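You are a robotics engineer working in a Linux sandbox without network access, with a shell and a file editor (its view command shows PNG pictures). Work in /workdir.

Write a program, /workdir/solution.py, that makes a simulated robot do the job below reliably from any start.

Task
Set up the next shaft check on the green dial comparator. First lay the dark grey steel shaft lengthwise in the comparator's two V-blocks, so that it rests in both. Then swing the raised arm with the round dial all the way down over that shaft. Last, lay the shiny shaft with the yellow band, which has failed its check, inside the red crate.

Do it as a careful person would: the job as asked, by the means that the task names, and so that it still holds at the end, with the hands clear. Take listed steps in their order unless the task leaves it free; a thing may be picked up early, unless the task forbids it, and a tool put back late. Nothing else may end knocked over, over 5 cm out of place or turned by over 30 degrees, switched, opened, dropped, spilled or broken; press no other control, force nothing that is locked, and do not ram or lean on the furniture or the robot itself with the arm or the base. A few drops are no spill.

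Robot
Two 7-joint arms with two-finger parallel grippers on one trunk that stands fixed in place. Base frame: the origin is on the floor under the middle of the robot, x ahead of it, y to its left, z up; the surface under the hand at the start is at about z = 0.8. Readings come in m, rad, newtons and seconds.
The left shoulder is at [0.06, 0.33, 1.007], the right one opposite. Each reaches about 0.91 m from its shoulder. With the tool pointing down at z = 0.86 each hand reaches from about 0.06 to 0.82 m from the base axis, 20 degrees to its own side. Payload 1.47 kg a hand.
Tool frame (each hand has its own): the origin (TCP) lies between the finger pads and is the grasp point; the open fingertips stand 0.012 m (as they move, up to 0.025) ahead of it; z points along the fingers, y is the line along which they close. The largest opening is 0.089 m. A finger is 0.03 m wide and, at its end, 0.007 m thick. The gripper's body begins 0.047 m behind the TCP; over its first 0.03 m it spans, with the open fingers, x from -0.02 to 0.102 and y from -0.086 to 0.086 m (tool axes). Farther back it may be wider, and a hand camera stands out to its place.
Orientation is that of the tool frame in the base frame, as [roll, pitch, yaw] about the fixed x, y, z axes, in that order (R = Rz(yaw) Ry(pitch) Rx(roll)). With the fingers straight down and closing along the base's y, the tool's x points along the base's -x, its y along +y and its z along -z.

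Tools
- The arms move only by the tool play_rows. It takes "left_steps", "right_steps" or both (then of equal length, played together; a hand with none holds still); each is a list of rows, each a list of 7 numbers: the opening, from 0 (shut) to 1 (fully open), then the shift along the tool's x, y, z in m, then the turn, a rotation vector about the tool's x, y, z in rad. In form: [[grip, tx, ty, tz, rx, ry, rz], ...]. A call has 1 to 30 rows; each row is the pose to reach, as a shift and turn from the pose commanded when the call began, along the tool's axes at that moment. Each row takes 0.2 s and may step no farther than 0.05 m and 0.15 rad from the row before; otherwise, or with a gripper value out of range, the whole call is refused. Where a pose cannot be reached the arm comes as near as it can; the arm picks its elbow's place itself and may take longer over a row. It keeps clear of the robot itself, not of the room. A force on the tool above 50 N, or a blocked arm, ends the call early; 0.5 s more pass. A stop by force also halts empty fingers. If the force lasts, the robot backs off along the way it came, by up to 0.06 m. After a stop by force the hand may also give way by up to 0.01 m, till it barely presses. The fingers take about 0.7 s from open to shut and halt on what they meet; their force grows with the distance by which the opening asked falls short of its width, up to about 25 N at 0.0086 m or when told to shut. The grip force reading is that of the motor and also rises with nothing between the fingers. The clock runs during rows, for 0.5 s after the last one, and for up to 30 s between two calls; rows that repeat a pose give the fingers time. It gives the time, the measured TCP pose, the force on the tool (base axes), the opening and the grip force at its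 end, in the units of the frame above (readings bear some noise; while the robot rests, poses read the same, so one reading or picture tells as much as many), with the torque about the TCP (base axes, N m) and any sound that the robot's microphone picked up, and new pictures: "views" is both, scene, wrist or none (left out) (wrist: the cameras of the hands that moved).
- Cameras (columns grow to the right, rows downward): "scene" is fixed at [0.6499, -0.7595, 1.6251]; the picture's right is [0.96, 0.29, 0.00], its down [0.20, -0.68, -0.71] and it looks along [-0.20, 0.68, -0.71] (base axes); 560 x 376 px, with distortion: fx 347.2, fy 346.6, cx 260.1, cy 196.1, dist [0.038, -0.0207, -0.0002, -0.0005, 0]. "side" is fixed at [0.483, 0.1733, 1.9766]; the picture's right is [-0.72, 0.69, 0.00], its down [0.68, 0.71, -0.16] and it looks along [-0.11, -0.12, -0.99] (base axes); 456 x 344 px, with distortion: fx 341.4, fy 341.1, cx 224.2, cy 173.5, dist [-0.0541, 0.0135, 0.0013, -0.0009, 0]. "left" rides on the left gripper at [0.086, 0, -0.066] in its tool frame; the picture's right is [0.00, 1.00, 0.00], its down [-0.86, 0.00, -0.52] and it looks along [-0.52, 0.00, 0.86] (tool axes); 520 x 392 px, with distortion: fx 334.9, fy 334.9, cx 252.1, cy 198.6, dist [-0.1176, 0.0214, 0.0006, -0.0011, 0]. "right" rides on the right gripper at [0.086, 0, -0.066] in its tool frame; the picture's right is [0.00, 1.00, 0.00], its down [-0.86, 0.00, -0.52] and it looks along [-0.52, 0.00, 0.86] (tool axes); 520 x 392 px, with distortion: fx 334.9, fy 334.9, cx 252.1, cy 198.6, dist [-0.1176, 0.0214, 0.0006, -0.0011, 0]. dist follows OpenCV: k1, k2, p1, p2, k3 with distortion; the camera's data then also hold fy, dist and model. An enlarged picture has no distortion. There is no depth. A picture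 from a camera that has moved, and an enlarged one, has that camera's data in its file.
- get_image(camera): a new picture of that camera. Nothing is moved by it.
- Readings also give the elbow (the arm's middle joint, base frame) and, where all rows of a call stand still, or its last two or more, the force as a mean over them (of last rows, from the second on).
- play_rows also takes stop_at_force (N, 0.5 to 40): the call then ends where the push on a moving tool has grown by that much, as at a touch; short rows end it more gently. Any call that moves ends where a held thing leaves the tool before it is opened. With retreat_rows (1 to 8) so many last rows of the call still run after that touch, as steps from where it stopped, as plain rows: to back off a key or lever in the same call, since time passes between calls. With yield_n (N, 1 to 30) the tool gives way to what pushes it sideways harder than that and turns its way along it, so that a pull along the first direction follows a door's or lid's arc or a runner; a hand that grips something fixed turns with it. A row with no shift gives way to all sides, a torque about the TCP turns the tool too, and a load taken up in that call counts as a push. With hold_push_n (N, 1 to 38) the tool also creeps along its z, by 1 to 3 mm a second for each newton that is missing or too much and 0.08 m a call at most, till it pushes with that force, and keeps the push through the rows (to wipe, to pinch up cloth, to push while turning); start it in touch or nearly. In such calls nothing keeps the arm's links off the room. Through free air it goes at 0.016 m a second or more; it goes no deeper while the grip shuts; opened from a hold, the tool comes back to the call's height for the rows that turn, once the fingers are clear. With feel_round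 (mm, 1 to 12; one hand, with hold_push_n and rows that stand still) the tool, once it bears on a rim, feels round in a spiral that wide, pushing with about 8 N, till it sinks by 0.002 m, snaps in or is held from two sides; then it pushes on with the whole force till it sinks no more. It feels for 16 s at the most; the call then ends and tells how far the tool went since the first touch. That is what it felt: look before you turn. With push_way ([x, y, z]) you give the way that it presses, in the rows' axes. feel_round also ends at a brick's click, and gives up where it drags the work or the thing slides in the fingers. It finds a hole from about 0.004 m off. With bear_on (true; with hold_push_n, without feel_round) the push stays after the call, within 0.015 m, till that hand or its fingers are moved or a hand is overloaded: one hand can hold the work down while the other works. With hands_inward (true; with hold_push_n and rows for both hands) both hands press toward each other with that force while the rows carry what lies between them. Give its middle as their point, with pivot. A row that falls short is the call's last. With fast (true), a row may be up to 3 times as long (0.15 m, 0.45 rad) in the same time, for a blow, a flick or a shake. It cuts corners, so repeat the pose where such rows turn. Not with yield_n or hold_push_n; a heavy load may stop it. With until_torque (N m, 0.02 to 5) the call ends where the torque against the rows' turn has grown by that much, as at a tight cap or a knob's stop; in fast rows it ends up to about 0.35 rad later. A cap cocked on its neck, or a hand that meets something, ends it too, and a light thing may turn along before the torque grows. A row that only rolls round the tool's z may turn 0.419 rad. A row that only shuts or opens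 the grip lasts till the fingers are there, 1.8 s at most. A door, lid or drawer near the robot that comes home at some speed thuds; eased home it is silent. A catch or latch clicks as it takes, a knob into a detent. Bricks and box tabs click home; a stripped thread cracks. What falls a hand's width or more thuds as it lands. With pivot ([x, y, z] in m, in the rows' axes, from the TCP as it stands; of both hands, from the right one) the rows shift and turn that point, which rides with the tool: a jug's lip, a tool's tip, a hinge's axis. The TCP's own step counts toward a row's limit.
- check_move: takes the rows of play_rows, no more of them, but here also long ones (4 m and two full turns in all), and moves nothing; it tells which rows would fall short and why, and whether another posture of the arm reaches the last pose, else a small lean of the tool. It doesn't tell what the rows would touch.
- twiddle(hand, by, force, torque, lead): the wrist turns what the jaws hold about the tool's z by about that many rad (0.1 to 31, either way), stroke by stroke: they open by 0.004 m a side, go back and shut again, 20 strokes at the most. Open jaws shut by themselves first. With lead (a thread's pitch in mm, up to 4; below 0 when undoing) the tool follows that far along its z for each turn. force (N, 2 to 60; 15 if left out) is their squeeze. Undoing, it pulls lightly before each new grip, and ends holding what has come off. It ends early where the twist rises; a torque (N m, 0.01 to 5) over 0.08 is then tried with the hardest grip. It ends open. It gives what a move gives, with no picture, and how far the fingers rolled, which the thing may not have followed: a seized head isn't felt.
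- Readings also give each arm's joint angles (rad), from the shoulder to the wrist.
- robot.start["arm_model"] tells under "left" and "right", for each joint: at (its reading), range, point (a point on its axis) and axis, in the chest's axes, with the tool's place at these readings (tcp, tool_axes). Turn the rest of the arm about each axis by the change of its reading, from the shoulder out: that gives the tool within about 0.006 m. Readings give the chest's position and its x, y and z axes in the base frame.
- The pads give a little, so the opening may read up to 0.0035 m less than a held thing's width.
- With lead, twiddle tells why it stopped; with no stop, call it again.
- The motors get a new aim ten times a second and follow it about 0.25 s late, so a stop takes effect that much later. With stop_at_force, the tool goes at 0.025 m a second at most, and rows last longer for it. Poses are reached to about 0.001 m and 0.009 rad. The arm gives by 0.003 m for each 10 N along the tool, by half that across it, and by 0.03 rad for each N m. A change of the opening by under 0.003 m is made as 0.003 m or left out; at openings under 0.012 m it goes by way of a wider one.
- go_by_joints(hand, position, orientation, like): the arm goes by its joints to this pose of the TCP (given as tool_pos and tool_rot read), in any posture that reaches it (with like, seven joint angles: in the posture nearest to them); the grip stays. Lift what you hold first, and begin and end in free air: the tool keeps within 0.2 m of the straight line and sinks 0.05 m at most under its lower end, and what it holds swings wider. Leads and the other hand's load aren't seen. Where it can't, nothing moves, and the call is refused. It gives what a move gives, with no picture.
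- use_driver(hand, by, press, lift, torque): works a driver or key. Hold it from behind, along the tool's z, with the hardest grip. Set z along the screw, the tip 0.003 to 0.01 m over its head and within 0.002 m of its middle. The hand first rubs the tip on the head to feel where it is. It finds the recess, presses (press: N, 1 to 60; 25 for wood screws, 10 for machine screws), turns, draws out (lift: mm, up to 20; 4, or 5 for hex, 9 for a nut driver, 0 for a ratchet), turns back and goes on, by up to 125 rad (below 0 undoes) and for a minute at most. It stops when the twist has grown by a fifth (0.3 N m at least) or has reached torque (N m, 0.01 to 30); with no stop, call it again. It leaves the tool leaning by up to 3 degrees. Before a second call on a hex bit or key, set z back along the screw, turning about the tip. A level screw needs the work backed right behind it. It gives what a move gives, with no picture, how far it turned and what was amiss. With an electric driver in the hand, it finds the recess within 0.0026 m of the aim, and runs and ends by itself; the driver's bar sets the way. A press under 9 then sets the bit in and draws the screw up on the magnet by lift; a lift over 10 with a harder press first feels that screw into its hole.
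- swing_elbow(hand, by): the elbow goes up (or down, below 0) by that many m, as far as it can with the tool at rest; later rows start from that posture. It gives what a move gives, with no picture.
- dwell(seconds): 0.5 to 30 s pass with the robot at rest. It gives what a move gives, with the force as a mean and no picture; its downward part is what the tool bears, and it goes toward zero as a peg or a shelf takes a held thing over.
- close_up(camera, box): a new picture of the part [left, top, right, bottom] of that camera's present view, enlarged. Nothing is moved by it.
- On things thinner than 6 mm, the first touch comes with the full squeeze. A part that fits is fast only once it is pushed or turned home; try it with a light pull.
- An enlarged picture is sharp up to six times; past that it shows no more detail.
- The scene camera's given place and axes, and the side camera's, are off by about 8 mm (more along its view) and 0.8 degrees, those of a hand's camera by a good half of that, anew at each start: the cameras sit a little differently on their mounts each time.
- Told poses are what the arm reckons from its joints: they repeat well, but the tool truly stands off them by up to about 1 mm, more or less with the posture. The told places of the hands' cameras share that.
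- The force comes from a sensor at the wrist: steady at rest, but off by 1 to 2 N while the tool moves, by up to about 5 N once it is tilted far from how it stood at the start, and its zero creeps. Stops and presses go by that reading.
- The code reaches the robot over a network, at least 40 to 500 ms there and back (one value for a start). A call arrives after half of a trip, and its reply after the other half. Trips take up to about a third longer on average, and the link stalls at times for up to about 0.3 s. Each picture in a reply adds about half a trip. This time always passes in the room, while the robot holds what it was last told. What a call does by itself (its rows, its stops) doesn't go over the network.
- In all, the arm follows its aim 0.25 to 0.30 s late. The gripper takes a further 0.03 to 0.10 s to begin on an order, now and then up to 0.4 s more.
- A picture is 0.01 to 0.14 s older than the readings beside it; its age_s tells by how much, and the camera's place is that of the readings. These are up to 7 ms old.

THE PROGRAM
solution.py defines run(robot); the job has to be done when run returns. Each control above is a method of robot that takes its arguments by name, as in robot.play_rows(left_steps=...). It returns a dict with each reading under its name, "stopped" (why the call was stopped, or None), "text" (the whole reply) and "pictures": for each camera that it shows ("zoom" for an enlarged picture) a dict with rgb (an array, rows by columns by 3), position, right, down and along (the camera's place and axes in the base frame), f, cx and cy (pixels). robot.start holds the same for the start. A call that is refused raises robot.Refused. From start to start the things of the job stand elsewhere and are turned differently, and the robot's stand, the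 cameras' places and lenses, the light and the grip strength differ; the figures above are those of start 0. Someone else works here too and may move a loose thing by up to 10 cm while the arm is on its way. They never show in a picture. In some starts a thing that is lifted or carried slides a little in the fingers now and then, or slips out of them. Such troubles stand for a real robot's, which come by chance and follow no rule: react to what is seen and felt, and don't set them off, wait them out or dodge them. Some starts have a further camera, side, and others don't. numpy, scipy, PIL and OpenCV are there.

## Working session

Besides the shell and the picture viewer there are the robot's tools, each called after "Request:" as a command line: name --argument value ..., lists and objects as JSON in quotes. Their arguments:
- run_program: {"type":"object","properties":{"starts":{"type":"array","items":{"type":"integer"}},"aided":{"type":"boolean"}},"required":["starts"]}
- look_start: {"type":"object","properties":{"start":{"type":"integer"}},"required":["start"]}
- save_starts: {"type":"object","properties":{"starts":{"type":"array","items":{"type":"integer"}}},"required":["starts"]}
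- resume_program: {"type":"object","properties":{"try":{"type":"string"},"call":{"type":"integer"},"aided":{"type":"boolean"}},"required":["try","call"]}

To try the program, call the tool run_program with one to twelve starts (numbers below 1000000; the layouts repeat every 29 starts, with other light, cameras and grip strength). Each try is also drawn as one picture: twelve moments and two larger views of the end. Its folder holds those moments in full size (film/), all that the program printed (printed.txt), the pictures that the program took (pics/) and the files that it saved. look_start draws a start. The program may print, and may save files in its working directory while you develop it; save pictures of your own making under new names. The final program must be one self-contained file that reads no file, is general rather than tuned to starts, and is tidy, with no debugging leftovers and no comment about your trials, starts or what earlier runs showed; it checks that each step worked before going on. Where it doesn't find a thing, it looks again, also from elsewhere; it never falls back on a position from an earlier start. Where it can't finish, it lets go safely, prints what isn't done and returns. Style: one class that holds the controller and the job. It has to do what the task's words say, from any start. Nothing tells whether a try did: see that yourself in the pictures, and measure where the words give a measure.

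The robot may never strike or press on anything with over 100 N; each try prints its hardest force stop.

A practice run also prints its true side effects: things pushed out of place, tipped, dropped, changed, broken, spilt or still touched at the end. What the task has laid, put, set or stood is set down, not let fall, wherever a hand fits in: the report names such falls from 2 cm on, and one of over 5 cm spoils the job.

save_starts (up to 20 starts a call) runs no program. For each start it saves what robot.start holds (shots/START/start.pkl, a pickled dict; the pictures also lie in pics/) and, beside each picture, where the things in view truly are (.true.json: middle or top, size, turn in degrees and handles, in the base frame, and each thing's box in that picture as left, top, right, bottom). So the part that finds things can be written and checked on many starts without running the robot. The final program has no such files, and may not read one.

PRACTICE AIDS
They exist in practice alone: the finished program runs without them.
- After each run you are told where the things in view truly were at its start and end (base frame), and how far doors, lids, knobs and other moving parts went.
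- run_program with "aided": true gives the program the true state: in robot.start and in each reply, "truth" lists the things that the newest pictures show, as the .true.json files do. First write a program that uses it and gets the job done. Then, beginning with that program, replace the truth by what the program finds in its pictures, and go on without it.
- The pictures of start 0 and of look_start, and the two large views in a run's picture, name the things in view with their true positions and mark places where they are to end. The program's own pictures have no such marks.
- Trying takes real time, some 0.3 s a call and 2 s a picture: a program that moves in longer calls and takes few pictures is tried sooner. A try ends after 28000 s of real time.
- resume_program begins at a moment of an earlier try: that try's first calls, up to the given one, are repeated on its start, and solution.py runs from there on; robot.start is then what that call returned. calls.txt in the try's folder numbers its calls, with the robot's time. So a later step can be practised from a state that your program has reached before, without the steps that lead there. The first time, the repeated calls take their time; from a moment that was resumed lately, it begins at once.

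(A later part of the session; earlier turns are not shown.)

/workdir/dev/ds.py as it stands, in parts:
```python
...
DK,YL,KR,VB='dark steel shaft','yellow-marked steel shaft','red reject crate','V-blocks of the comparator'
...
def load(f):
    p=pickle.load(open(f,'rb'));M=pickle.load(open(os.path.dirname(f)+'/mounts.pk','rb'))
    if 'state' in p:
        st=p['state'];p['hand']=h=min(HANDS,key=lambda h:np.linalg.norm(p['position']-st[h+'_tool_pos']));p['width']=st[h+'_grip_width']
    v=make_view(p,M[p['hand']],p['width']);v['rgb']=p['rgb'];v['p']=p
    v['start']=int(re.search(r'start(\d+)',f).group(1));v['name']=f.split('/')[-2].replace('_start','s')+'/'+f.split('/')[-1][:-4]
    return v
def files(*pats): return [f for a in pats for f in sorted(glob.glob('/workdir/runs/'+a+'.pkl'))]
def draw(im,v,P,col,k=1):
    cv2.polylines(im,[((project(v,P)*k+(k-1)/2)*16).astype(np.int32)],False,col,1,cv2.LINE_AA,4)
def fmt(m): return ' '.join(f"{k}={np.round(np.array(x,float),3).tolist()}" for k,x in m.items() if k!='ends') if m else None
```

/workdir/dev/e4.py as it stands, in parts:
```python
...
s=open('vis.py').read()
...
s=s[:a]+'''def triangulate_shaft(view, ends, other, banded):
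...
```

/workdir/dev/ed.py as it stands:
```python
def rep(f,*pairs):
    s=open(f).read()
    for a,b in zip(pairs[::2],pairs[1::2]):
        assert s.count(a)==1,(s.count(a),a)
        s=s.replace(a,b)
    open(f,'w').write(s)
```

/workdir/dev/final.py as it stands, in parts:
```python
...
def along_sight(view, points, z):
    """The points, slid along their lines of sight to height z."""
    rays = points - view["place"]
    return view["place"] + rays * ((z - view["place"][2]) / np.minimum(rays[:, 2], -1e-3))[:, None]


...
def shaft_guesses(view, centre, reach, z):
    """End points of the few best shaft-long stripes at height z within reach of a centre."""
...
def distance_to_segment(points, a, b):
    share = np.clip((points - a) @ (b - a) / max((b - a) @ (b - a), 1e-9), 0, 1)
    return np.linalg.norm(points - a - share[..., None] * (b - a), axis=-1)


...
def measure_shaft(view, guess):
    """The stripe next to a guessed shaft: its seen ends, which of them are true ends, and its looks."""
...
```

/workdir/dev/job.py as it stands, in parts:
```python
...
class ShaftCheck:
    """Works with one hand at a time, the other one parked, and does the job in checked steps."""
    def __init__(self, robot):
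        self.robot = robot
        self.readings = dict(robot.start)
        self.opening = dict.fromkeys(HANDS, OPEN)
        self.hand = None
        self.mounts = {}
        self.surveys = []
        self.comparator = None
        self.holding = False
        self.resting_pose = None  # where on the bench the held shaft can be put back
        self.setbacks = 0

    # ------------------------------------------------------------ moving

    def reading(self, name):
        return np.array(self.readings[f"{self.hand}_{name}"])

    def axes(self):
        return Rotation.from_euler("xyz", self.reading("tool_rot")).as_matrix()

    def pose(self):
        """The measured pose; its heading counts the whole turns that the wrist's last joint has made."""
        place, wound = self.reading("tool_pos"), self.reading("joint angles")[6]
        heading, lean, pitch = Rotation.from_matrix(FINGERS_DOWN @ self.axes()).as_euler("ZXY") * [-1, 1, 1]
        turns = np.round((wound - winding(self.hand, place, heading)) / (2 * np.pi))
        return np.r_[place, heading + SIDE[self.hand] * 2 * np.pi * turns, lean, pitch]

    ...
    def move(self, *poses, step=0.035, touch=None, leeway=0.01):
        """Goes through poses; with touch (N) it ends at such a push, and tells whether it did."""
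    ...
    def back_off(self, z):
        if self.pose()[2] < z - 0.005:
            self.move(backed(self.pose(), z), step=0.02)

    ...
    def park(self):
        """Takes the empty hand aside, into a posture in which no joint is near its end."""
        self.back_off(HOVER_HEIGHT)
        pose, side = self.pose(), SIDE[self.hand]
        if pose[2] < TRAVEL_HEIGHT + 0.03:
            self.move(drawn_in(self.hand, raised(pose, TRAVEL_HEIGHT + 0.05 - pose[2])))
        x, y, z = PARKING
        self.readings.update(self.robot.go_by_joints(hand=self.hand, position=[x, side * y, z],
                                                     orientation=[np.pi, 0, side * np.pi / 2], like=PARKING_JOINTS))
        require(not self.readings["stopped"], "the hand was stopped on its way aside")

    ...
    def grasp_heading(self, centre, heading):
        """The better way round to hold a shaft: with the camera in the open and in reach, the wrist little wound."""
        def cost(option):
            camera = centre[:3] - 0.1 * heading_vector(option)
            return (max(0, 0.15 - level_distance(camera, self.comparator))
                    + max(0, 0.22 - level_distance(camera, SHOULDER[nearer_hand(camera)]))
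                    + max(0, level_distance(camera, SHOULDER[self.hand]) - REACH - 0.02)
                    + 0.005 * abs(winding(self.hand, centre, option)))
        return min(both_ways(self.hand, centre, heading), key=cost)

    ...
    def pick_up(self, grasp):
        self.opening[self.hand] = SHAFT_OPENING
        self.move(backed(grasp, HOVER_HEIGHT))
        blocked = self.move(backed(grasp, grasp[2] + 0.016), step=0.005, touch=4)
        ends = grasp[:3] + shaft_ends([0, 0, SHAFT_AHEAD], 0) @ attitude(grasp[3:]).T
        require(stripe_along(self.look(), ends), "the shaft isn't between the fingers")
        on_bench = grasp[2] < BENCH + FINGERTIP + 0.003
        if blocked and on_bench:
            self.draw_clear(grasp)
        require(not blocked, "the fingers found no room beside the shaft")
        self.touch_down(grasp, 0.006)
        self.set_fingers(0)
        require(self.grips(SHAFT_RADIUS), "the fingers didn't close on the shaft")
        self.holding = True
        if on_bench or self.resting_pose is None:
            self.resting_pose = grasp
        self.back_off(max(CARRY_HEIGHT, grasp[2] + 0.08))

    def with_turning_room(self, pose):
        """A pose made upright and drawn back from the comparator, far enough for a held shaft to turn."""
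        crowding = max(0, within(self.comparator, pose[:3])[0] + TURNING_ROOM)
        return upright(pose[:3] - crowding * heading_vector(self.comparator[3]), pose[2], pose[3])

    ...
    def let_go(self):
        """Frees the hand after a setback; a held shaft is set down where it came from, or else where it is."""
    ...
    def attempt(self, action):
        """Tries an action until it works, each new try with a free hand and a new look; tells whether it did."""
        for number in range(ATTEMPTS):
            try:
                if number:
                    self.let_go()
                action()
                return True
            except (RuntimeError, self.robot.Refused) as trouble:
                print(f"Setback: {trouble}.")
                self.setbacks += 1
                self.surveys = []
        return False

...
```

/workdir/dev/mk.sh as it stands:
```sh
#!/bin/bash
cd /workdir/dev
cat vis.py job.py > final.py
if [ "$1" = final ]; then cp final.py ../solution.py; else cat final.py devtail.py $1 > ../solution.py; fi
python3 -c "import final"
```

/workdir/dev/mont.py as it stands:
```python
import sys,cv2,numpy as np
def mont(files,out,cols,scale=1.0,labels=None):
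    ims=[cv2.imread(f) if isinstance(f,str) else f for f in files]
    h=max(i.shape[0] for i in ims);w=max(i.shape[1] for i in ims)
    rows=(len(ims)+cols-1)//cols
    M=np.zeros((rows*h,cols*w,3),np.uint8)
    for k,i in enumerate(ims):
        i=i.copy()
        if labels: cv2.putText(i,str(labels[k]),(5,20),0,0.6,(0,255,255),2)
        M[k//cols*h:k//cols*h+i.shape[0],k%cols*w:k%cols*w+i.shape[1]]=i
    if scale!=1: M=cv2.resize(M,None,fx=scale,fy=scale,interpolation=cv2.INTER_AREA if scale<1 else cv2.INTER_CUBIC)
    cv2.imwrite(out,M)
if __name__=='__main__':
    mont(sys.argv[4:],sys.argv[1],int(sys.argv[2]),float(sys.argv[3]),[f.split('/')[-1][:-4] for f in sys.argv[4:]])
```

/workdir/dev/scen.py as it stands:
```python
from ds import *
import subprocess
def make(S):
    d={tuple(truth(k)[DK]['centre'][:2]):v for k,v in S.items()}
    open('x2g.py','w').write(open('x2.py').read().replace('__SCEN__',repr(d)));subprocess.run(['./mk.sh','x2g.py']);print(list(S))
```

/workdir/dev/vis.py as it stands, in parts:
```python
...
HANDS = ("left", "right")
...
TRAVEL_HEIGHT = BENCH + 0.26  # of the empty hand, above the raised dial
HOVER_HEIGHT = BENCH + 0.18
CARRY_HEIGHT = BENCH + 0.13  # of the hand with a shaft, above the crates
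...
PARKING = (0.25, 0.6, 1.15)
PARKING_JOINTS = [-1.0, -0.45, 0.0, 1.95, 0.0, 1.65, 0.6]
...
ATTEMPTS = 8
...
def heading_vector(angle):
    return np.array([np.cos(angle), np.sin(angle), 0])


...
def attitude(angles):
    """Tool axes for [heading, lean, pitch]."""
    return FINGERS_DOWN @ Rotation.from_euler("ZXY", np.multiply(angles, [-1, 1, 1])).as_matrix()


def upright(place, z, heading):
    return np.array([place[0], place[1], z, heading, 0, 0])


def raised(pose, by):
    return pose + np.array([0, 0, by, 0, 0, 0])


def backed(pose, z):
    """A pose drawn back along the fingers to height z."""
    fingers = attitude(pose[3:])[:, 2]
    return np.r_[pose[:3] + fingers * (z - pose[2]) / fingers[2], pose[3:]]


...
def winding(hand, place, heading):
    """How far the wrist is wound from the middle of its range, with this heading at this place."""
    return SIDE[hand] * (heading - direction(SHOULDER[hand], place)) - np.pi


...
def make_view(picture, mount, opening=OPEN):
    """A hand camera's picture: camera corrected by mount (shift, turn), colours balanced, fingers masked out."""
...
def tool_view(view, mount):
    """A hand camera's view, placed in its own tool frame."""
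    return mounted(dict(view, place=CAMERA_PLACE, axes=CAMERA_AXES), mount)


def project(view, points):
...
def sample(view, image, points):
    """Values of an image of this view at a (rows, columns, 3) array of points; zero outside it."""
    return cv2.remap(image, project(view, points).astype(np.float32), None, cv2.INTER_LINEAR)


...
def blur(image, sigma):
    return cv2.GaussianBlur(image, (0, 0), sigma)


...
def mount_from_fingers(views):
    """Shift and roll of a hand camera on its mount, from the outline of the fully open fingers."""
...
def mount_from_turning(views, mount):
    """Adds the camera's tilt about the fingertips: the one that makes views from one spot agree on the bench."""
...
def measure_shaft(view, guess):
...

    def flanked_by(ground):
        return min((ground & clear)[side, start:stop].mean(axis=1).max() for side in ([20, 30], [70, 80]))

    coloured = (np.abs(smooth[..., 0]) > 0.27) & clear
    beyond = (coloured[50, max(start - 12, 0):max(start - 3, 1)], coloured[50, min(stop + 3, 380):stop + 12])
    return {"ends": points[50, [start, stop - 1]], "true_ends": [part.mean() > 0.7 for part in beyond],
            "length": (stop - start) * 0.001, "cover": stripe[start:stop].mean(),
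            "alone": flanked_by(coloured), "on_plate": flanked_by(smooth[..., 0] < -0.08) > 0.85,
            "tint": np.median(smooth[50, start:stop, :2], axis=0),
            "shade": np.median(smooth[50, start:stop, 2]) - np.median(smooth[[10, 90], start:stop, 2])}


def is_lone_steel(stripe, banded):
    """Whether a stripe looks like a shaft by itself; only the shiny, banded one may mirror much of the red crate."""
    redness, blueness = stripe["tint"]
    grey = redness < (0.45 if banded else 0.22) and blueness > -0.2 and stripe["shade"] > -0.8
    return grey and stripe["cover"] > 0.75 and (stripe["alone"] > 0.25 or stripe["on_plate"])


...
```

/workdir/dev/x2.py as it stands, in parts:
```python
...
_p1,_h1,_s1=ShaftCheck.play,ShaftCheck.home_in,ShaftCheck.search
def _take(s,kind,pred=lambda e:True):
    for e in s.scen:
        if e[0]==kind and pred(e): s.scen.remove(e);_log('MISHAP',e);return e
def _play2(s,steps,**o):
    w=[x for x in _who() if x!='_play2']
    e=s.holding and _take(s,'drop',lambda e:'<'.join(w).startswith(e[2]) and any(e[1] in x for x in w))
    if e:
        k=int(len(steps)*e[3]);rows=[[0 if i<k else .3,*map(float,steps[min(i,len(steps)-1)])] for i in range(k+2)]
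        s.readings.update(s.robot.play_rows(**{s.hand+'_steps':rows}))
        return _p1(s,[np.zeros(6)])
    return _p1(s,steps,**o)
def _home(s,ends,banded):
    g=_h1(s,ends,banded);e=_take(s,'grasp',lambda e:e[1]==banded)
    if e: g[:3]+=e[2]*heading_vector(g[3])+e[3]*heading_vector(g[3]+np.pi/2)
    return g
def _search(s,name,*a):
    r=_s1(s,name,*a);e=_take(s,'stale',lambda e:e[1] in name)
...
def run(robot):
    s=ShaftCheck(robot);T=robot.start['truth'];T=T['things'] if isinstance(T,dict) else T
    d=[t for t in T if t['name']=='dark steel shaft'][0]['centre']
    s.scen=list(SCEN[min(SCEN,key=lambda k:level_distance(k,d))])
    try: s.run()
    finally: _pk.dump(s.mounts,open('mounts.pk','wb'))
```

```bash
cd /workdir/dev && grep -B3 'met some' ../runs/016_start16/log.txt | cut -c1-190; cat > t18.py <<'E'
from ds import *
ims=[]
for f in files(*sys.argv[1:])[:4]:
    v=load(f);im=v['rgb'][:,:,::-1].copy();t=[t for t in v['p']['truth'] if t['name']==DK][0];c=np.array(t['centre'])
    for g in shaft_guesses(v,c,.14,.805):
        m=measure_shaft(v,g)
        if m and distance_to_segment(along_sight(v,c[None],.805),*m['ends'])[0]<.012: print(v['name'][-9:],fmt(m));draw(im,v,np.linspace(*m['ends'],20),(0,0,255))
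    ims.append(im)
mont(ims[:2],'o.png',2,1)
E
python3 t18.py '016_start10/??_homein'
```

```text
116.1 _play2<draw_clear<pick_up r [0.5712, -0.0003, 0.8271] [-92.0, 0.0, -0.0] q [0.9, 0.6, -0.4, 1.6, 0.3, 1.0, -1.1] F [0.2, 0.2, 0.1] w 0.0256 0.0
117.3 _play2<set_fingers<draw_clear r [0.571, 0.0, 0.8282] [-92.0, -0.0, -0.0] q [0.9, 0.6, -0.4, 1.6, 0.3, 1.0, -1.1] F [0.3, 1.0, 0.3] w 0.0079 23.6
119.4 _play2<approach<draw_clear r [0.5441, 0.0016, 0.8282] [-91.0, 0.0, -0.0] q [0.9, 0.6, -0.4, 1.7, 0.2, 0.9, -1.1] F [-2.4, -0.1, 4.1] w 0.0079 24.0 TOUCH
FAIL the hand met something on its way
05_homein true_ends=[1.0, 1.0] length=0.251 cover=0.998 alone=1.0 on_plate=1.0 tint=[0.01, 0.046] shade=-0.05
06_homein true_ends=[1.0, 1.0] length=0.252 cover=0.998 alone=0.948 on_plate=1.0 tint=[0.018, 0.048] shade=-0.058
21_homein true_ends=[1.0, 1.0] length=0.279 cover=0.819 alone=0.165 on_plate=0.0 tint=[0.013, 0.051] shade=0.356
22_homein true_ends=[1.0, 1.0] length=0.279 cover=0.724 alone=0.125 on_plate=0.0 tint=[0.019, 0.051] shade=0.075
```

View /workdir/dev/o.png

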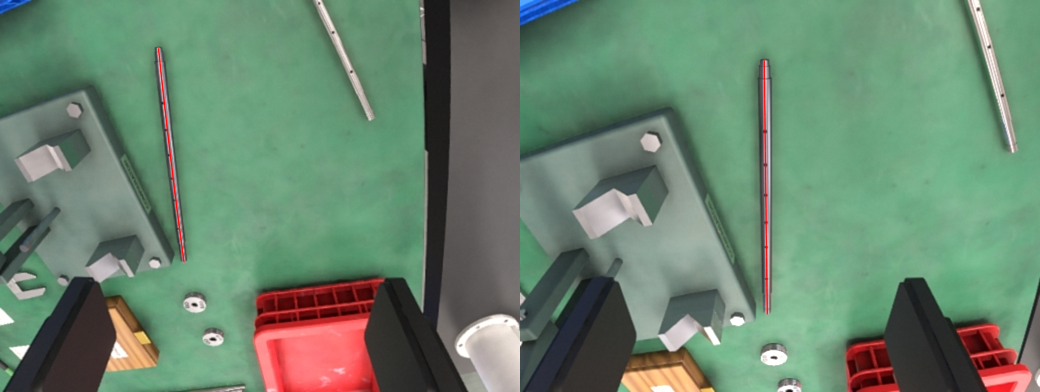

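```bash
cd /workdir/dev && cat > e7.py <<'E'
from ed import rep
rep('vis.py','"on_plate": flanked_by(smooth[..., 0] < -0.08) > 0.85,','"on_green": flanked_by(smooth[..., 0] < -0.08),','stripe["on_plate"])','stripe["on_green"] > 0.68)')
rep('job.py','''        x, y, z = PARKING
        self.readings.update(self.robot.go_by_joints(hand=self.hand, position=[x, side * y, z],
                                                     orientation=[np.pi, 0, side * np.pi / 2], like=PARKING_JOINTS))
''','''        place = [PARKING[0], side * PARKING[1], PARKING[2]]
        try:
            self.readings.update(self.robot.go_by_joints(hand=self.hand, position=place, like=PARKING_JOINTS,
                                                         orientation=[np.pi, 0, side * np.pi / 2]))
        except self.robot.Refused:
            self.move(upright(place, place[2], side * 1.5 * np.pi), leeway=0.06)
''')
E
python3 e7.py; cat > t19.py <<'E'
from ds import *
from multiprocessing import Pool
def one(fs):
    P=[pickle.load(open(f,'rb')) for f in fs];V=[make_view(p,np.zeros(6)) for p in P]
    m=mount_from_turning(V,mount_from_fingers(V))
    tv=tool_view(V[0],m);return P[0]['hand'],P[0]['position'][:2].round(2).tolist(),m,project(tv,np.array([[0,0,.175]]))[0]
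if __name__=='__main__':
  pool=Pool(2)
  for d in ('009_start109','012_start14519','014_start5','014_start3','016_start10','011_start127','014_start22','016_start16'):
    fs=sorted(files(d+'/*survey'),key=lambda f:int(f.split('/')[-1].split('_')[0]))[:45]
    R=pool.map(one,[fs[i:i+3] for i in range(0,len(fs),3)])
    for h in HANDS:
        r=[x for x in R if x[0]==h]
        if len(r)>1:
            px=np.array([x[3] for x in r]);dev=(px-np.median(px,0))*.255/335*1e3;k=np.abs(dev).max(1).argmax()
            print(d,h,len(r),'first',dev[0].round(1),'max dev mm',np.abs(dev).max(0).round(1),r[k][1])
E
time OMP_NUM_THREADS=1 OPENBLAS_NUM_THREADS=1 python3 t19.py
```

```text
009_start109 left 8 first [ 0.  -0.1] max dev mm [0.2 0.1] [0.4, 0.42]
009_start109 right 7 first [0. 0.] max dev mm [0.1 0.2] [0.4, -0.42]
012_start14519 left 8 first [0.1 0. ] max dev mm [0.1 0.1] [0.44, 0.22]
012_start14519 right 7 first [ 0.  -0.1] max dev mm [0.1 0.2] [0.4, -0.42]
014_start5 left 7 first [-0.1  0. ] max dev mm [0.1 0.1] [0.4, 0.42]
014_start5 right 8 first [-0. -0.] max dev mm [0.1 0.2] [0.44, -0.22]
014_start3 left 8 first [ 0.1 -0. ] max dev mm [0.2 0.2] [0.4, 0.42]
014_start3 right 7 first [ 0.  -0.1] max dev mm [0.2 0.2] [0.4, -0.42]
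016_start10 left 6 first [-0.   0.1] max dev mm [0.1 0.1] [0.36, 0.08]
016_start10 right 9 first [-0.   0.1] max dev mm [0.2 0.3] [0.4, -0.42]
011_start127 right 3 first [ 0.  -0.1] max dev mm [0.4 0.1] [0.36, -0.08]
014_start22 right 2 first [ 0. -0.] max dev mm [0. 0.] [0.44, -0.22]
016_start16 left 2 first [0.3 0. ] max dev mm [0.3 0. ] [0.44, 0.22]
016_start16 right 3 first [ 0. -0.] max dev mm [0.2 0. ] [0.36, -0.08]
real	0m46.726s
user	1m0.729s
sys	0m24.176s
```

```bash
cd /workdir/dev && cat > e8.py <<'E'
from ed import rep
rep('x2.py','''    return _p1(s,steps,**o)
''','''    e=_take(s,'arm',lambda e:w[0]=='lower_dial_arm' and s.opening[s.hand]<.02 and ('stop_at_force' in o)==e[1])
    if e: _p1(s,steps[:int(len(steps)*e[2])],**o);raise RuntimeError('test interruption')
    return _p1(s,steps,**o)
''','''    return g
''','''    e=_take(s,'pitch',lambda e:e[1]==banded)
    if e: s.tilt=e[2]
    return g
_t1=ShaftCheck.touch_down
def _touch(s,pose,beyond):
    if getattr(s,'tilt',0): pose=pose+[0,0,0,0,0,s.tilt];s.tilt=0
    return _t1(s,pose,beyond)
ShaftCheck.touch_down=_touch
class _Deny:
    def __init__(s,r): s.r=r
    def __getattr__(s,n): return getattr(s.r,n)
    def go_by_joints(s,**k): raise s.r.Refused('test refusal')
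''','''    try: s.run()
''','''    if _take(s,'refuse'): s.robot=_Deny(robot)
    try: s.run()
''')
E
python3 e8.py; python3 -c "
from scen import make
make({10:[('drop','seat','approach<seat',.65),('arm',False,.5),('drop','reject','carry<carry_to',.75)],
 7:[('pitch',False,.12),('pitch',True,-.15),('arm',True,1)],
 18:[('pitch',False,-.25),('pitch',True,.25),('refuse',)]})"
```

```text
[10, 7, 18]
```

Request:
run_program --starts '[10,7,18]' --aided true

```text
start 10: the program ran to its end; ended at 314 s after 141 calls; force stops 0; side effects: none; picture: runs/017_start10/film.png
truly, at the start (base frame, m): dark steel shaft middle [0.489, -0.182, 0.805], turned 75.0 degrees; V-blocks of the comparator top [0.575, -0.18, 0.852], turned -90.0 degrees; dial arm middle [0.666, -0.184, 0.976], turned to 75.0 degrees (shut 0.0, open 100.0); yellow-marked steel shaft middle [0.313, -0.307, 0.805], turned 107.0 degrees; red reject crate top [0.373, 0.168, 0.814], turned 84.0 degrees; reject crate middle [0.373, 0.168, 0.837], turned 84.0 degrees; 8 mm GO ring gauge middle [0.535, 0.015, 0.805], turned -103.0 degrees; 10 mm GO ring gauge middle [0.535, 0.095, 0.805], turned -78.0 degrees; dial plunger middle [0.613, -0.18, 0.975], slid to -0.0 (shut 0.0, open 0.008); dial needle middle [0.665, -0.18, 1.001], turned to -0.1 degrees (shut 0.0, open 576.0); lid of the gauge case middle [0.679, 0.05, 0.824], turned to -0.0 degrees (shut 0.0, open 105.0); wooden gauge case middle [0.68, 0.05, 0.81], turned -90.0 degrees; steel shaft middle [0.651, 0.244, 0.805], turned 180.0 degrees; steel shaft middle [0.659, 0.254, 0.805], turned 180.0 degrees
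truly, at the end (base frame, m): dark steel shaft middle [0.575, -0.18, 0.857], turned -90.0 degrees; V-blocks of the comparator top [0.575, -0.18, 0.852], turned -90.0 degrees; dial arm middle [0.588, -0.184, 0.925], turned to -0.0 degrees (shut 0.0, open 100.0); yellow-marked steel shaft middle [0.372, 0.163, 0.819], turned 59.0 degrees; red reject crate top [0.373, 0.168, 0.814], turned 84.0 degrees
truly, parts that move: dial arm turns from 0 (shut) to 100 (open) degrees: 75 at the start, -0 to 75 on the way, -0 at the end; dial plunger slides from 0 (shut) to 8 (open) mm: -0 at the start, -0 to 2.5 on the way, 2.5 at the end; dial needle turns from 0 (shut) to 576 (open) degrees: -0.1 at the start, -0.1 to 180.5 on the way, 180.4 at the end; lid of the gauge case turns from 0 (shut) to 105 (open) degrees: -0 at the start, -0 to -0 on the way, -0 at the end; sliding jaw of the caliper slides from 0 (shut) to 130 (open) mm: 20 at the start, 20 to 20 on the way, 20 at the end
Setback: the shaft slipped out of the fingers.
Setback: test interruption.
Setback: the shaft slipped out of the fingers.
All three steps are done.

start 7: the program ran to its end; ended at 231 s after 88 calls; force stops 0; side effects: none; picture: runs/017_start7/film.png
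truly, at the start (base frame, m): dark steel shaft middle [0.42, -0.081, 0.805], turned -122.0 degrees; V-blocks of the comparator top [0.575, -0.13, 0.852], turned -90.0 degrees; dial arm middle [0.666, -0.134, 0.976], turned to 75.0 degrees (shut 0.0, open 100.0); yellow-marked steel shaft middle [0.365, -0.247, 0.805], turned -174.0 degrees; red reject crate top [0.316, 0.199, 0.814], turned -95.0 degrees; reject crate middle [0.316, 0.199, 0.837], turned -95.0 degrees; 8 mm GO ring gauge middle [0.535, 0.065, 0.805], turned -103.0 degrees; 10 mm GO ring gauge middle [0.535, 0.145, 0.805], turned -78.0 degrees; dial plunger middle [0.613, -0.13, 0.975], slid to -0.0 (shut 0.0, open 0.008); lid of the gauge case middle [0.679, 0.1, 0.824], turned to -0.0 degrees (shut 0.0, open 105.0); wooden gauge case middle [0.68, 0.1, 0.81], turned -90.0 degrees
truly, at the end (base frame, m): dark steel shaft middle [0.575, -0.131, 0.857], turned 90.0 degrees; V-blocks of the comparator top [0.575, -0.13, 0.852], turned -90.0 degrees; dial arm middle [0.588, -0.134, 0.925], turned to -0.0 degrees (shut 0.0, open 100.0); yellow-marked steel shaft middle [0.318, 0.192, 0.819], turned 110.0 degrees; red reject crate top [0.316, 0.199, 0.814], turned -95.0 degrees
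truly, parts that move: dial arm turns from 0 (shut) to 100 (open) degrees: 75 at the start, 0 to 75 on the way, -0 at the end; dial plunger slides from 0 (shut) to 8 (open) mm: -0 at the start, -0 to 2.5 on the way, 2.5 at the end; lid of the gauge case turns from 0 (shut) to 105 (open) degrees: -0 at the start, -0 to -0 on the way, -0 at the end; dial needle turns from 0 (shut) to 576 (open) degrees: -0.1 at the start, -0.1 to 180.4 on the way, 180.4 at the end; sliding jaw of the caliper slides from 0 (shut) to 130 (open) mm: 20 at the start, 20 to 20 on the way, 20 at the end; right bench drawer slides from 0 (shut) to 340 (open) mm: 0 at the start, 0 to 0 on the way, 0 at the end
Setback: test interruption.
All three steps are done.

start 18: the program ran to its end; ended at 180 s after 83 calls; force stops 0; side effects: none; picture: runs/017_start18/film.png
truly, at the start (base frame, m): dark steel shaft middle [0.449, -0.219, 0.805], turned 63.0 degrees; V-blocks of the comparator top [0.575, -0.13, 0.852], turned -90.0 degrees; dial arm middle [0.666, -0.134, 0.976], turned to 75.0 degrees (shut 0.0, open 100.0); yellow-marked steel shaft middle [0.293, -0.258, 0.805], turned 79.0 degrees; red reject crate top [0.349, 0.409, 0.814], turned -117.0 degrees; 8 mm GO ring gauge middle [0.535, 0.065, 0.805], turned -103.0 degrees; 10 mm GO ring gauge middle [0.535, 0.145, 0.805], turned -78.0 degrees; lid of the gauge case middle [0.679, 0.1, 0.824], turned to -0.0 degrees (shut 0.0, open 105.0); wooden gauge case middle [0.68, 0.1, 0.81], turned -90.0 degrees; reject crate middle [0.349, 0.409, 0.837], turned -117.0 degrees
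truly, at the end (base frame, m): dark steel shaft middle [0.575, -0.138, 0.857], turned 90.0 degrees; V-blocks of the comparator top [0.575, -0.13, 0.852], turned -90.0 degrees; dial arm middle [0.588, -0.134, 0.925], turned to -0.0 degrees (shut 0.0, open 100.0); yellow-marked steel shaft middle [0.288, -0.278, 0.805], turned 79.0 degrees; red reject crate top [0.349, 0.409, 0.814], turned -117.0 degrees; 8 mm GO ring gauge middle [0.535, 0.065, 0.805], turned -103.0 degrees
truly, parts that move: dial arm turns from 0 (shut) to 100 (open) degrees: 75 at the start, -0 to 75 on the way, -0 at the end; lid of the gauge case turns from 0 (shut) to 105 (open) degrees: -0 at the start, -0 to -0 on the way, -0 at the end; dial plunger slides from 0 (shut) to 8 (open) mm: -0 at the start, -0 to 2.5 on the way, 2.5 at the end; dial needle turns from 0 (shut) to 576 (open) degrees: -0.1 at the start, -0.1 to -0.1 on the way, -0.1 at the end; sliding jaw of the caliper slides from 0 (shut) to 130 (open) mm: 20 at the start, 20 to 20 on the way, 20 at the end; right bench drawer slides from 0 (shut) to 340 (open) mm: 0 at the start, 0 to 0 on the way, 0 at the end
Setback: the hand fell short of its goal.
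Setback: the hand fell short of its goal.
Setback: the hand fell short of its goal.
Setback: the hand fell short of its goal.
Setback: the hand fell short of its goal.
Setback: the hand fell short of its goal.
Setback: the hand fell short of its goal.
Setback: the hand fell short of its goal.
Setback: the hand fell short of its goal.
Setback: the hand fell short of its goal.
Setback: the hand fell short of its goal.
Setback: the hand fell short of its goal.
Setback: the hand fell short of its goal.
Setback: the hand fell short of its goal.
Setback: the hand fell short of its goal.
Setback: the hand fell short of its goal.
Not done: lay the banded shaft in the red crate; take the hands clear.
```

```bash
cd /workdir/dev && grep -m3 -B4 FAIL ../runs/017_start18/log.txt | sed 's/_play2<//; s/hand out of reach, approached as far as the arm can//' | cut -c1-330
```

```text
147.5 approach<touch_down l [0.2936, -0.2598, 0.8354] [259.0, 0.0, 14.0] q [1.1, 0.9, 0.3, 1.0, -0.3, 1.4, 2.7] F [-0.4, 0.5, -0.3] w 0.0256 0.1
150.2 touch_down<_touch l [0.2938, -0.2601, 0.8285] [259.0, 0.0, 14.0] q [1.1, 0.9, 0.3, 1.0, -0.3, 1.4, 2.7] F [-0.2, 0.9, 0.4] w 0.0256 0.2 TOUCH
151.4 set_fingers<pick_up l [0.2939, -0.2601, 0.8285] [259.0, -0.0, 14.0] q [1.1, 0.9, 0.3, 1.0, -0.3, 1.4, 2.7] F [0.3, 0.9, 0.8] w 0.0092 21.1
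153.3 back_off<pick_up l [0.2893, -0.2792, 0.9126] [259.0, 0.0, 14.0] q [1.2, 1.1, 0.1, 0.4, -0.2, 1.8, 2.7] F [-0.3, 0.3, -1.5] w 0.0092 20.8 left : row 6 (row 6: the arm is stretched; short by 0.019 m and 0.0 rad)
FAIL the hand fell short of its goal
154.1 back_off<let_go l [0.2883, -0.2791, 0.9159] [259.0, 0.0, 14.0] q [1.2, 1.2, 0.1, 0.4, -0.2, 1.8, 2.6] F [-0.3, 0.6, -1.6] w 0.0092 20.5 left : row 1 (row 1: the arm is stretched; short by 0.014 m and 0.0 rad)
FAIL the hand fell short of its goal
--
164.2 let_go l [0.2885, -0.2793, 0.8287] [259.0, -0.0, 14.0] q [1.2, 1.0, 0.1, 0.9, -0.2, 1.5, 2.7] F [-0.1, 0.5, -0.7] w 0.0092 20.7
165.6 let_go l [0.2885, -0.2795, 0.8287] [259.0, 0.0, 14.0] q [1.2, 1.0, 0.1, 0.8, -0.2, 1.5, 2.7] F [0.3, 0.6, 0.1] w 0.0092 20.9 TOUCH
166.6 set_fingers<release l [0.2881, -0.2783, 0.8288] [259.0, 0.0, 14.0] q [1.2, 1.0, 0.1, 0.8, -0.2, 1.5, 2.7] F [0.0, 0.3, -0.3] w 0.0256 0.1
167.8 back_off<travel l [0.2855, -0.2902, 0.8756] [259.0, -0.0, 14.0] q [1.3, 1.2, 0.1, 0.3, -0.2, 1.8, 2.6] F [-0.2, 0.7, -0.6] w 0.0256 0.0 left : row 3 (row 3: the arm is stretched; short by 0.01 m and 0.0 rad)
FAIL the hand fell short of its goal
```

```bash
cd /workdir/dev && cat > e9.py <<'E'
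from ed import rep
rep('vis.py','''    """A pose drawn back along the fingers to height z."""
    fingers = attitude(pose[3:])[:, 2]
''','''    """A pose drawn back to height z, in the plane between the fingers."""
    fingers = attitude([pose[3], pose[4], 0])[:, 2]
''')
rep('job.py','self.move(backed(self.pose(), z), step=0.02)','self.move(backed(self.pose(), z), step=0.02, leeway=np.inf)',
'raised(pose, TRAVEL_HEIGHT + 0.05 - pose[2])))','raised(pose, TRAVEL_HEIGHT + 0.05 - pose[2])), leeway=np.inf)',
'self.move(backed(grasp, HOVER_HEIGHT))','self.move(backed(grasp, HOVER_HEIGHT), leeway=0.06)',
'''heading_vector(self.comparator[3]), pose[2], pose[3])''','''heading_vector(self.comparator[3]), max(pose[2], CARRY_HEIGHT), pose[3])''',
'''with the camera in the open and in reach, the wrist little wound."""
''','''with the camera in the open and in reach, the wrist little wound."""
        preference = -1 if self.setbacks > 2 and self.setbacks % 2 else 1  # repeated setbacks: try the other way

''','+ 0.005 * abs(winding(self.hand, centre, option)))','+ 0.005 * preference * abs(winding(self.hand, centre, option)))',
'''        for number in range(ATTEMPTS):
            try:
                if number:
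                    self.let_go()
                action()
                return True
            except (RuntimeError, self.robot.Refused) as trouble:
''','''        self.setbacks = 0
        while self.setbacks < ATTEMPTS:
            try:
                if self.setbacks:
                    self.let_go()
                action()
                return True
            except (RuntimeError, ValueError, self.robot.Refused) as trouble:
''','''        self.setbacks = 0

    # ---''','''        self.setbacks = 0  # in the present step

    # ---''')
E
python3 e9.py; python3 -c "
from scen import make
make({18:[('pitch',False,-.25),('pitch',True,.25),('refuse',)],25:[('drop','seat','carry',.3),('drop','reject','carry<carry_to',.9),('grasp',True,0,.03),('grasp',True,0,.015),('grasp',True,0,.03)]})"
```

```text
[18, 25]
```

Request:
run_program --starts '[18,25]' --aided true

```text
start 18: the program ran to its end; ended at 187 s after 77 calls; force stops 0; side effects: none; picture: runs/018_start18/film.png
truly, at the start (base frame, m): dark steel shaft middle [0.449, -0.219, 0.805], turned 63.0 degrees; V-blocks of the comparator top [0.575, -0.13, 0.852], turned -90.0 degrees; dial arm middle [0.666, -0.134, 0.976], turned to 75.0 degrees (shut 0.0, open 100.0); yellow-marked steel shaft middle [0.293, -0.258, 0.805], turned 79.0 degrees; red reject crate top [0.349, 0.409, 0.814], turned -117.0 degrees; 8 mm GO ring gauge middle [0.535, 0.065, 0.805], turned -103.0 degrees; 10 mm GO ring gauge middle [0.535, 0.145, 0.805], turned -78.0 degrees; lid of the gauge case middle [0.679, 0.1, 0.824], turned to -0.0 degrees (shut 0.0, open 105.0); wooden gauge case middle [0.68, 0.1, 0.81], turned -90.0 degrees; reject crate middle [0.349, 0.409, 0.837], turned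 -117.0 degrees
truly, at the end (base frame, m): dark steel shaft middle [0.575, -0.136, 0.857], turned 90.0 degrees; V-blocks of the comparator top [0.575, -0.13, 0.852], turned -90.0 degrees; dial arm middle [0.588, -0.134, 0.925], turned to -0.0 degrees (shut 0.0, open 100.0); yellow-marked steel shaft middle [0.35, 0.411, 0.819], turned -93.0 degrees; red reject crate top [0.349, 0.409, 0.814], turned -117.0 degrees; reject crate middle [0.349, 0.409, 0.837], turned -117.0 degrees
truly, parts that move: dial arm turns from 0 (shut) to 100 (open) degrees: 75 at the start, -0 to 75 on the way, -0 at the end; lid of the gauge case turns from 0 (shut) to 105 (open) degrees: -0 at the start, -0 to -0 on the way, -0 at the end; dial plunger slides from 0 (shut) to 8 (open) mm: -0 at the start, -0 to 2.5 on the way, 2.5 at the end; dial needle turns from 0 (shut) to 576 (open) degrees: -0.1 at the start, -0.1 to -0.1 on the way, -0.1 at the end; sliding jaw of the caliper slides from 0 (shut) to 130 (open) mm: 20 at the start, 20 to 20 on the way, 20 at the end; right bench drawer slides from 0 (shut) to 340 (open) mm: 0 at the start, 0 to 0 on the way, 0 at the end; left bench drawer slides from 0 (shut) to 340 (open) mm: 0 at the start, 0 to 0 on the way, 0 at the end
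All three steps are done.

start 25: the program ran to its end; ended at 534 s after 219 calls; force stops 0; side effects: none; picture: runs/018_start25/film.png
truly, at the start (base frame, m): dark steel shaft middle [0.457, -0.084, 0.805], turned -58.0 degrees; V-blocks of the comparator top [0.575, -0.08, 0.852], turned -90.0 degrees; dial arm middle [0.666, -0.084, 0.976], turned to 75.0 degrees (shut 0.0, open 100.0); yellow-marked steel shaft middle [0.386, -0.263, 0.805], turned 175.0 degrees; red reject crate top [0.347, 0.472, 0.814], turned -112.0 degrees; dial plunger middle [0.613, -0.08, 0.975], slid to -0.0 (shut 0.0, open 0.008); 8 mm GO ring gauge middle [0.535, 0.115, 0.805], turned -103.0 degrees; 10 mm GO ring gauge middle [0.535, 0.195, 0.805], turned -78.0 degrees
truly, at the end (base frame, m): dark steel shaft middle [0.575, -0.084, 0.857], turned 90.0 degrees; V-blocks of the comparator top [0.575, -0.08, 0.852], turned -90.0 degrees; dial arm middle [0.588, -0.084, 0.925], turned to -0.0 degrees (shut 0.0, open 100.0); yellow-marked steel shaft middle [0.346, 0.47, 0.819], turned 93.0 degrees; red reject crate top [0.347, 0.472, 0.814], turned -112.0 degrees; reject crate middle [0.347, 0.472, 0.837], turned -112.0 degrees
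truly, parts that move: dial arm turns from 0 (shut) to 100 (open) degrees: 75 at the start, 0 to 75 on the way, -0 at the end; dial plunger slides from 0 (shut) to 8 (open) mm: -0 at the start, -0 to 2.5 on the way, 2.5 at the end; dial needle turns from 0 (shut) to 576 (open) degrees: -0.1 at the start, -0.1 to 180.4 on the way, 180.4 at the end; sliding jaw of the caliper slides from 0 (shut) to 130 (open) mm: 20 at the start, 20 to 20 on the way, 20 at the end; lid of the gauge case turns from 0 (shut) to 105 (open) degrees: -0 at the start, -0 to -0 on the way, -0 at the end; right bench drawer slides from 0 (shut) to 340 (open) mm: 0 at the start, 0 to 0 on the way, 0 at the end
Setback: the shaft slipped out of the fingers.
Setback: the shaft isn't between the fingers.
Setback: the shaft isn't between the fingers.
Setback: the shaft isn't between the fingers.
Setback: the shaft slipped out of the fingers.
All three steps are done.
```

```bash
cd /workdir/dev && ./mk.sh final && awk 'length>120{print FILENAME":"FNR": "$0}' vis.py job.py; python3 - <<'E'
import ast,re
s=open('final.py').read();t=ast.parse(s)
names=[n.name for n in ast.walk(t) if isinstance(n,ast.FunctionDef)]+[x.id for n in t.body if isinstance(n,ast.Assign) for x in n.targets]
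print([n for n in names if len(re.findall(r'\b'+n+r'\b',s))<2],len(s.split('\n')))
E
python3 -m pyflakes final.py 2>&1 | head; sed -n '/def grasp_heading/,/def dial_nearness/p;/def with_turning_room/,/def carry(/p;/def seat_dark_shaft/,/def lower_dial/p' job.py
```

```text
vis.py:597:     colour = np.array([sample(other, blur(other["colour"], 1.5), points + side * 0.009 * across) for side in (-1, 0, 1)])
job.py:159:         """Looks along a shaft that lies at a centre from above its near end, or from the side that is easier to reach."""
['__init__'] 1064
python3.13: No module named pyflakes
    def grasp_heading(self, centre, heading):
        """The better way round to hold a shaft: with the camera in the open and in reach, the wrist little wound."""
        preference = -1 if self.setbacks > 2 and self.setbacks % 2 else 1  # repeated setbacks: try the other way

        def cost(option):
            camera = centre[:3] - 0.1 * heading_vector(option)
            return (max(0, 0.15 - level_distance(camera, self.comparator))
                    + max(0, 0.22 - level_distance(camera, SHOULDER[nearer_hand(camera)]))
                    + max(0, level_distance(camera, SHOULDER[self.hand]) - REACH - 0.02)
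                    + 0.005 * preference * abs(winding(self.hand, centre, option)))
        return min(both_ways(self.hand, centre, heading), key=cost)

    def dial_nearness(self, place):
    def with_turning_room(self, pose):
        """A pose made upright and drawn back from the comparator, far enough for a held shaft to turn."""
        crowding = max(0, within(self.comparator, pose[:3])[0] + TURNING_ROOM)
        return upright(pose[:3] - crowding * heading_vector(self.comparator[3]), max(pose[2], CARRY_HEIGHT), pose[3])

    def carry(self, pose):
    def seat_dark_shaft(self):
        allowance = min(0.015 + 0.005 * self.setbacks, BLOCK_SPAN[0])
        shift = seat_shift(self.inspect(), self.comparator)
        if abs(shift) < allowance:
            return
        if shift == np.inf:
            self.fetch(False, self.comparator, [self.hand])
        else:  # it lies there off centre: take it anew, between the blocks
            ends = placed(self.comparator, shaft_ends([0, np.clip(shift, -0.03, 0.03), SEAT_HEIGHT], np.pi / 2))
            self.pick_up(self.grasp_pose(ends, self.pose()[3]))
        self.carry(self.comparator_pose([-TURNING_ROOM, 0, CARRY_HEIGHT - BENCH], 0))
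        self.move(self.comparator_pose([-0.1, 0, SEAT_HEIGHT + 0.033], SEAT_LEAN, SHAFT_AHEAD))
        seat = self.comparator_pose([0, 0, SEAT_HEIGHT], SEAT_LEAN, SHAFT_AHEAD)
        self.approach(raised(seat, 0.028))
        self.lay_down(seat)
        require(abs(seat_shift(self.inspect(), self.comparator)) < allowance, "the shaft isn't centred in the V-blocks")

    def lower_dial_arm(self):
```

```bash
cd /workdir/dev && cat > e10.py <<'E'
from ed import rep
rep('vis.py','''    colour = np.array([sample(other, blur(other["colour"], 1.5), points + side * 0.009 * across) for side in (-1, 0, 1)])
''','''    smooth = blur(other["colour"], 1.5)
    colour = np.array([sample(other, smooth, points + side * 0.009 * across) for side in (-1, 0, 1)])
''')
rep('job.py','"""Looks along a shaft that lies at a centre from above its near end, or from the side that is easier to reach."""',
'"""Looks along a shaft at a centre, from above its near end or from the side that is easier to reach."""')
E
python3 e10.py; ./mk.sh final; wc -l ../solution.py; python3 -c "
import random
random.seed(6)
print([29*random.randrange(30,34000)+l for l in (0,1,4,6,9,11,13,14,15,17,20,26)])"
```

```text
1064 ../solution.py
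[153990, 922694, 498079, 70853, 1720, 277541, 894605, 710079, 607884, 42473, 519149, 929940]
```

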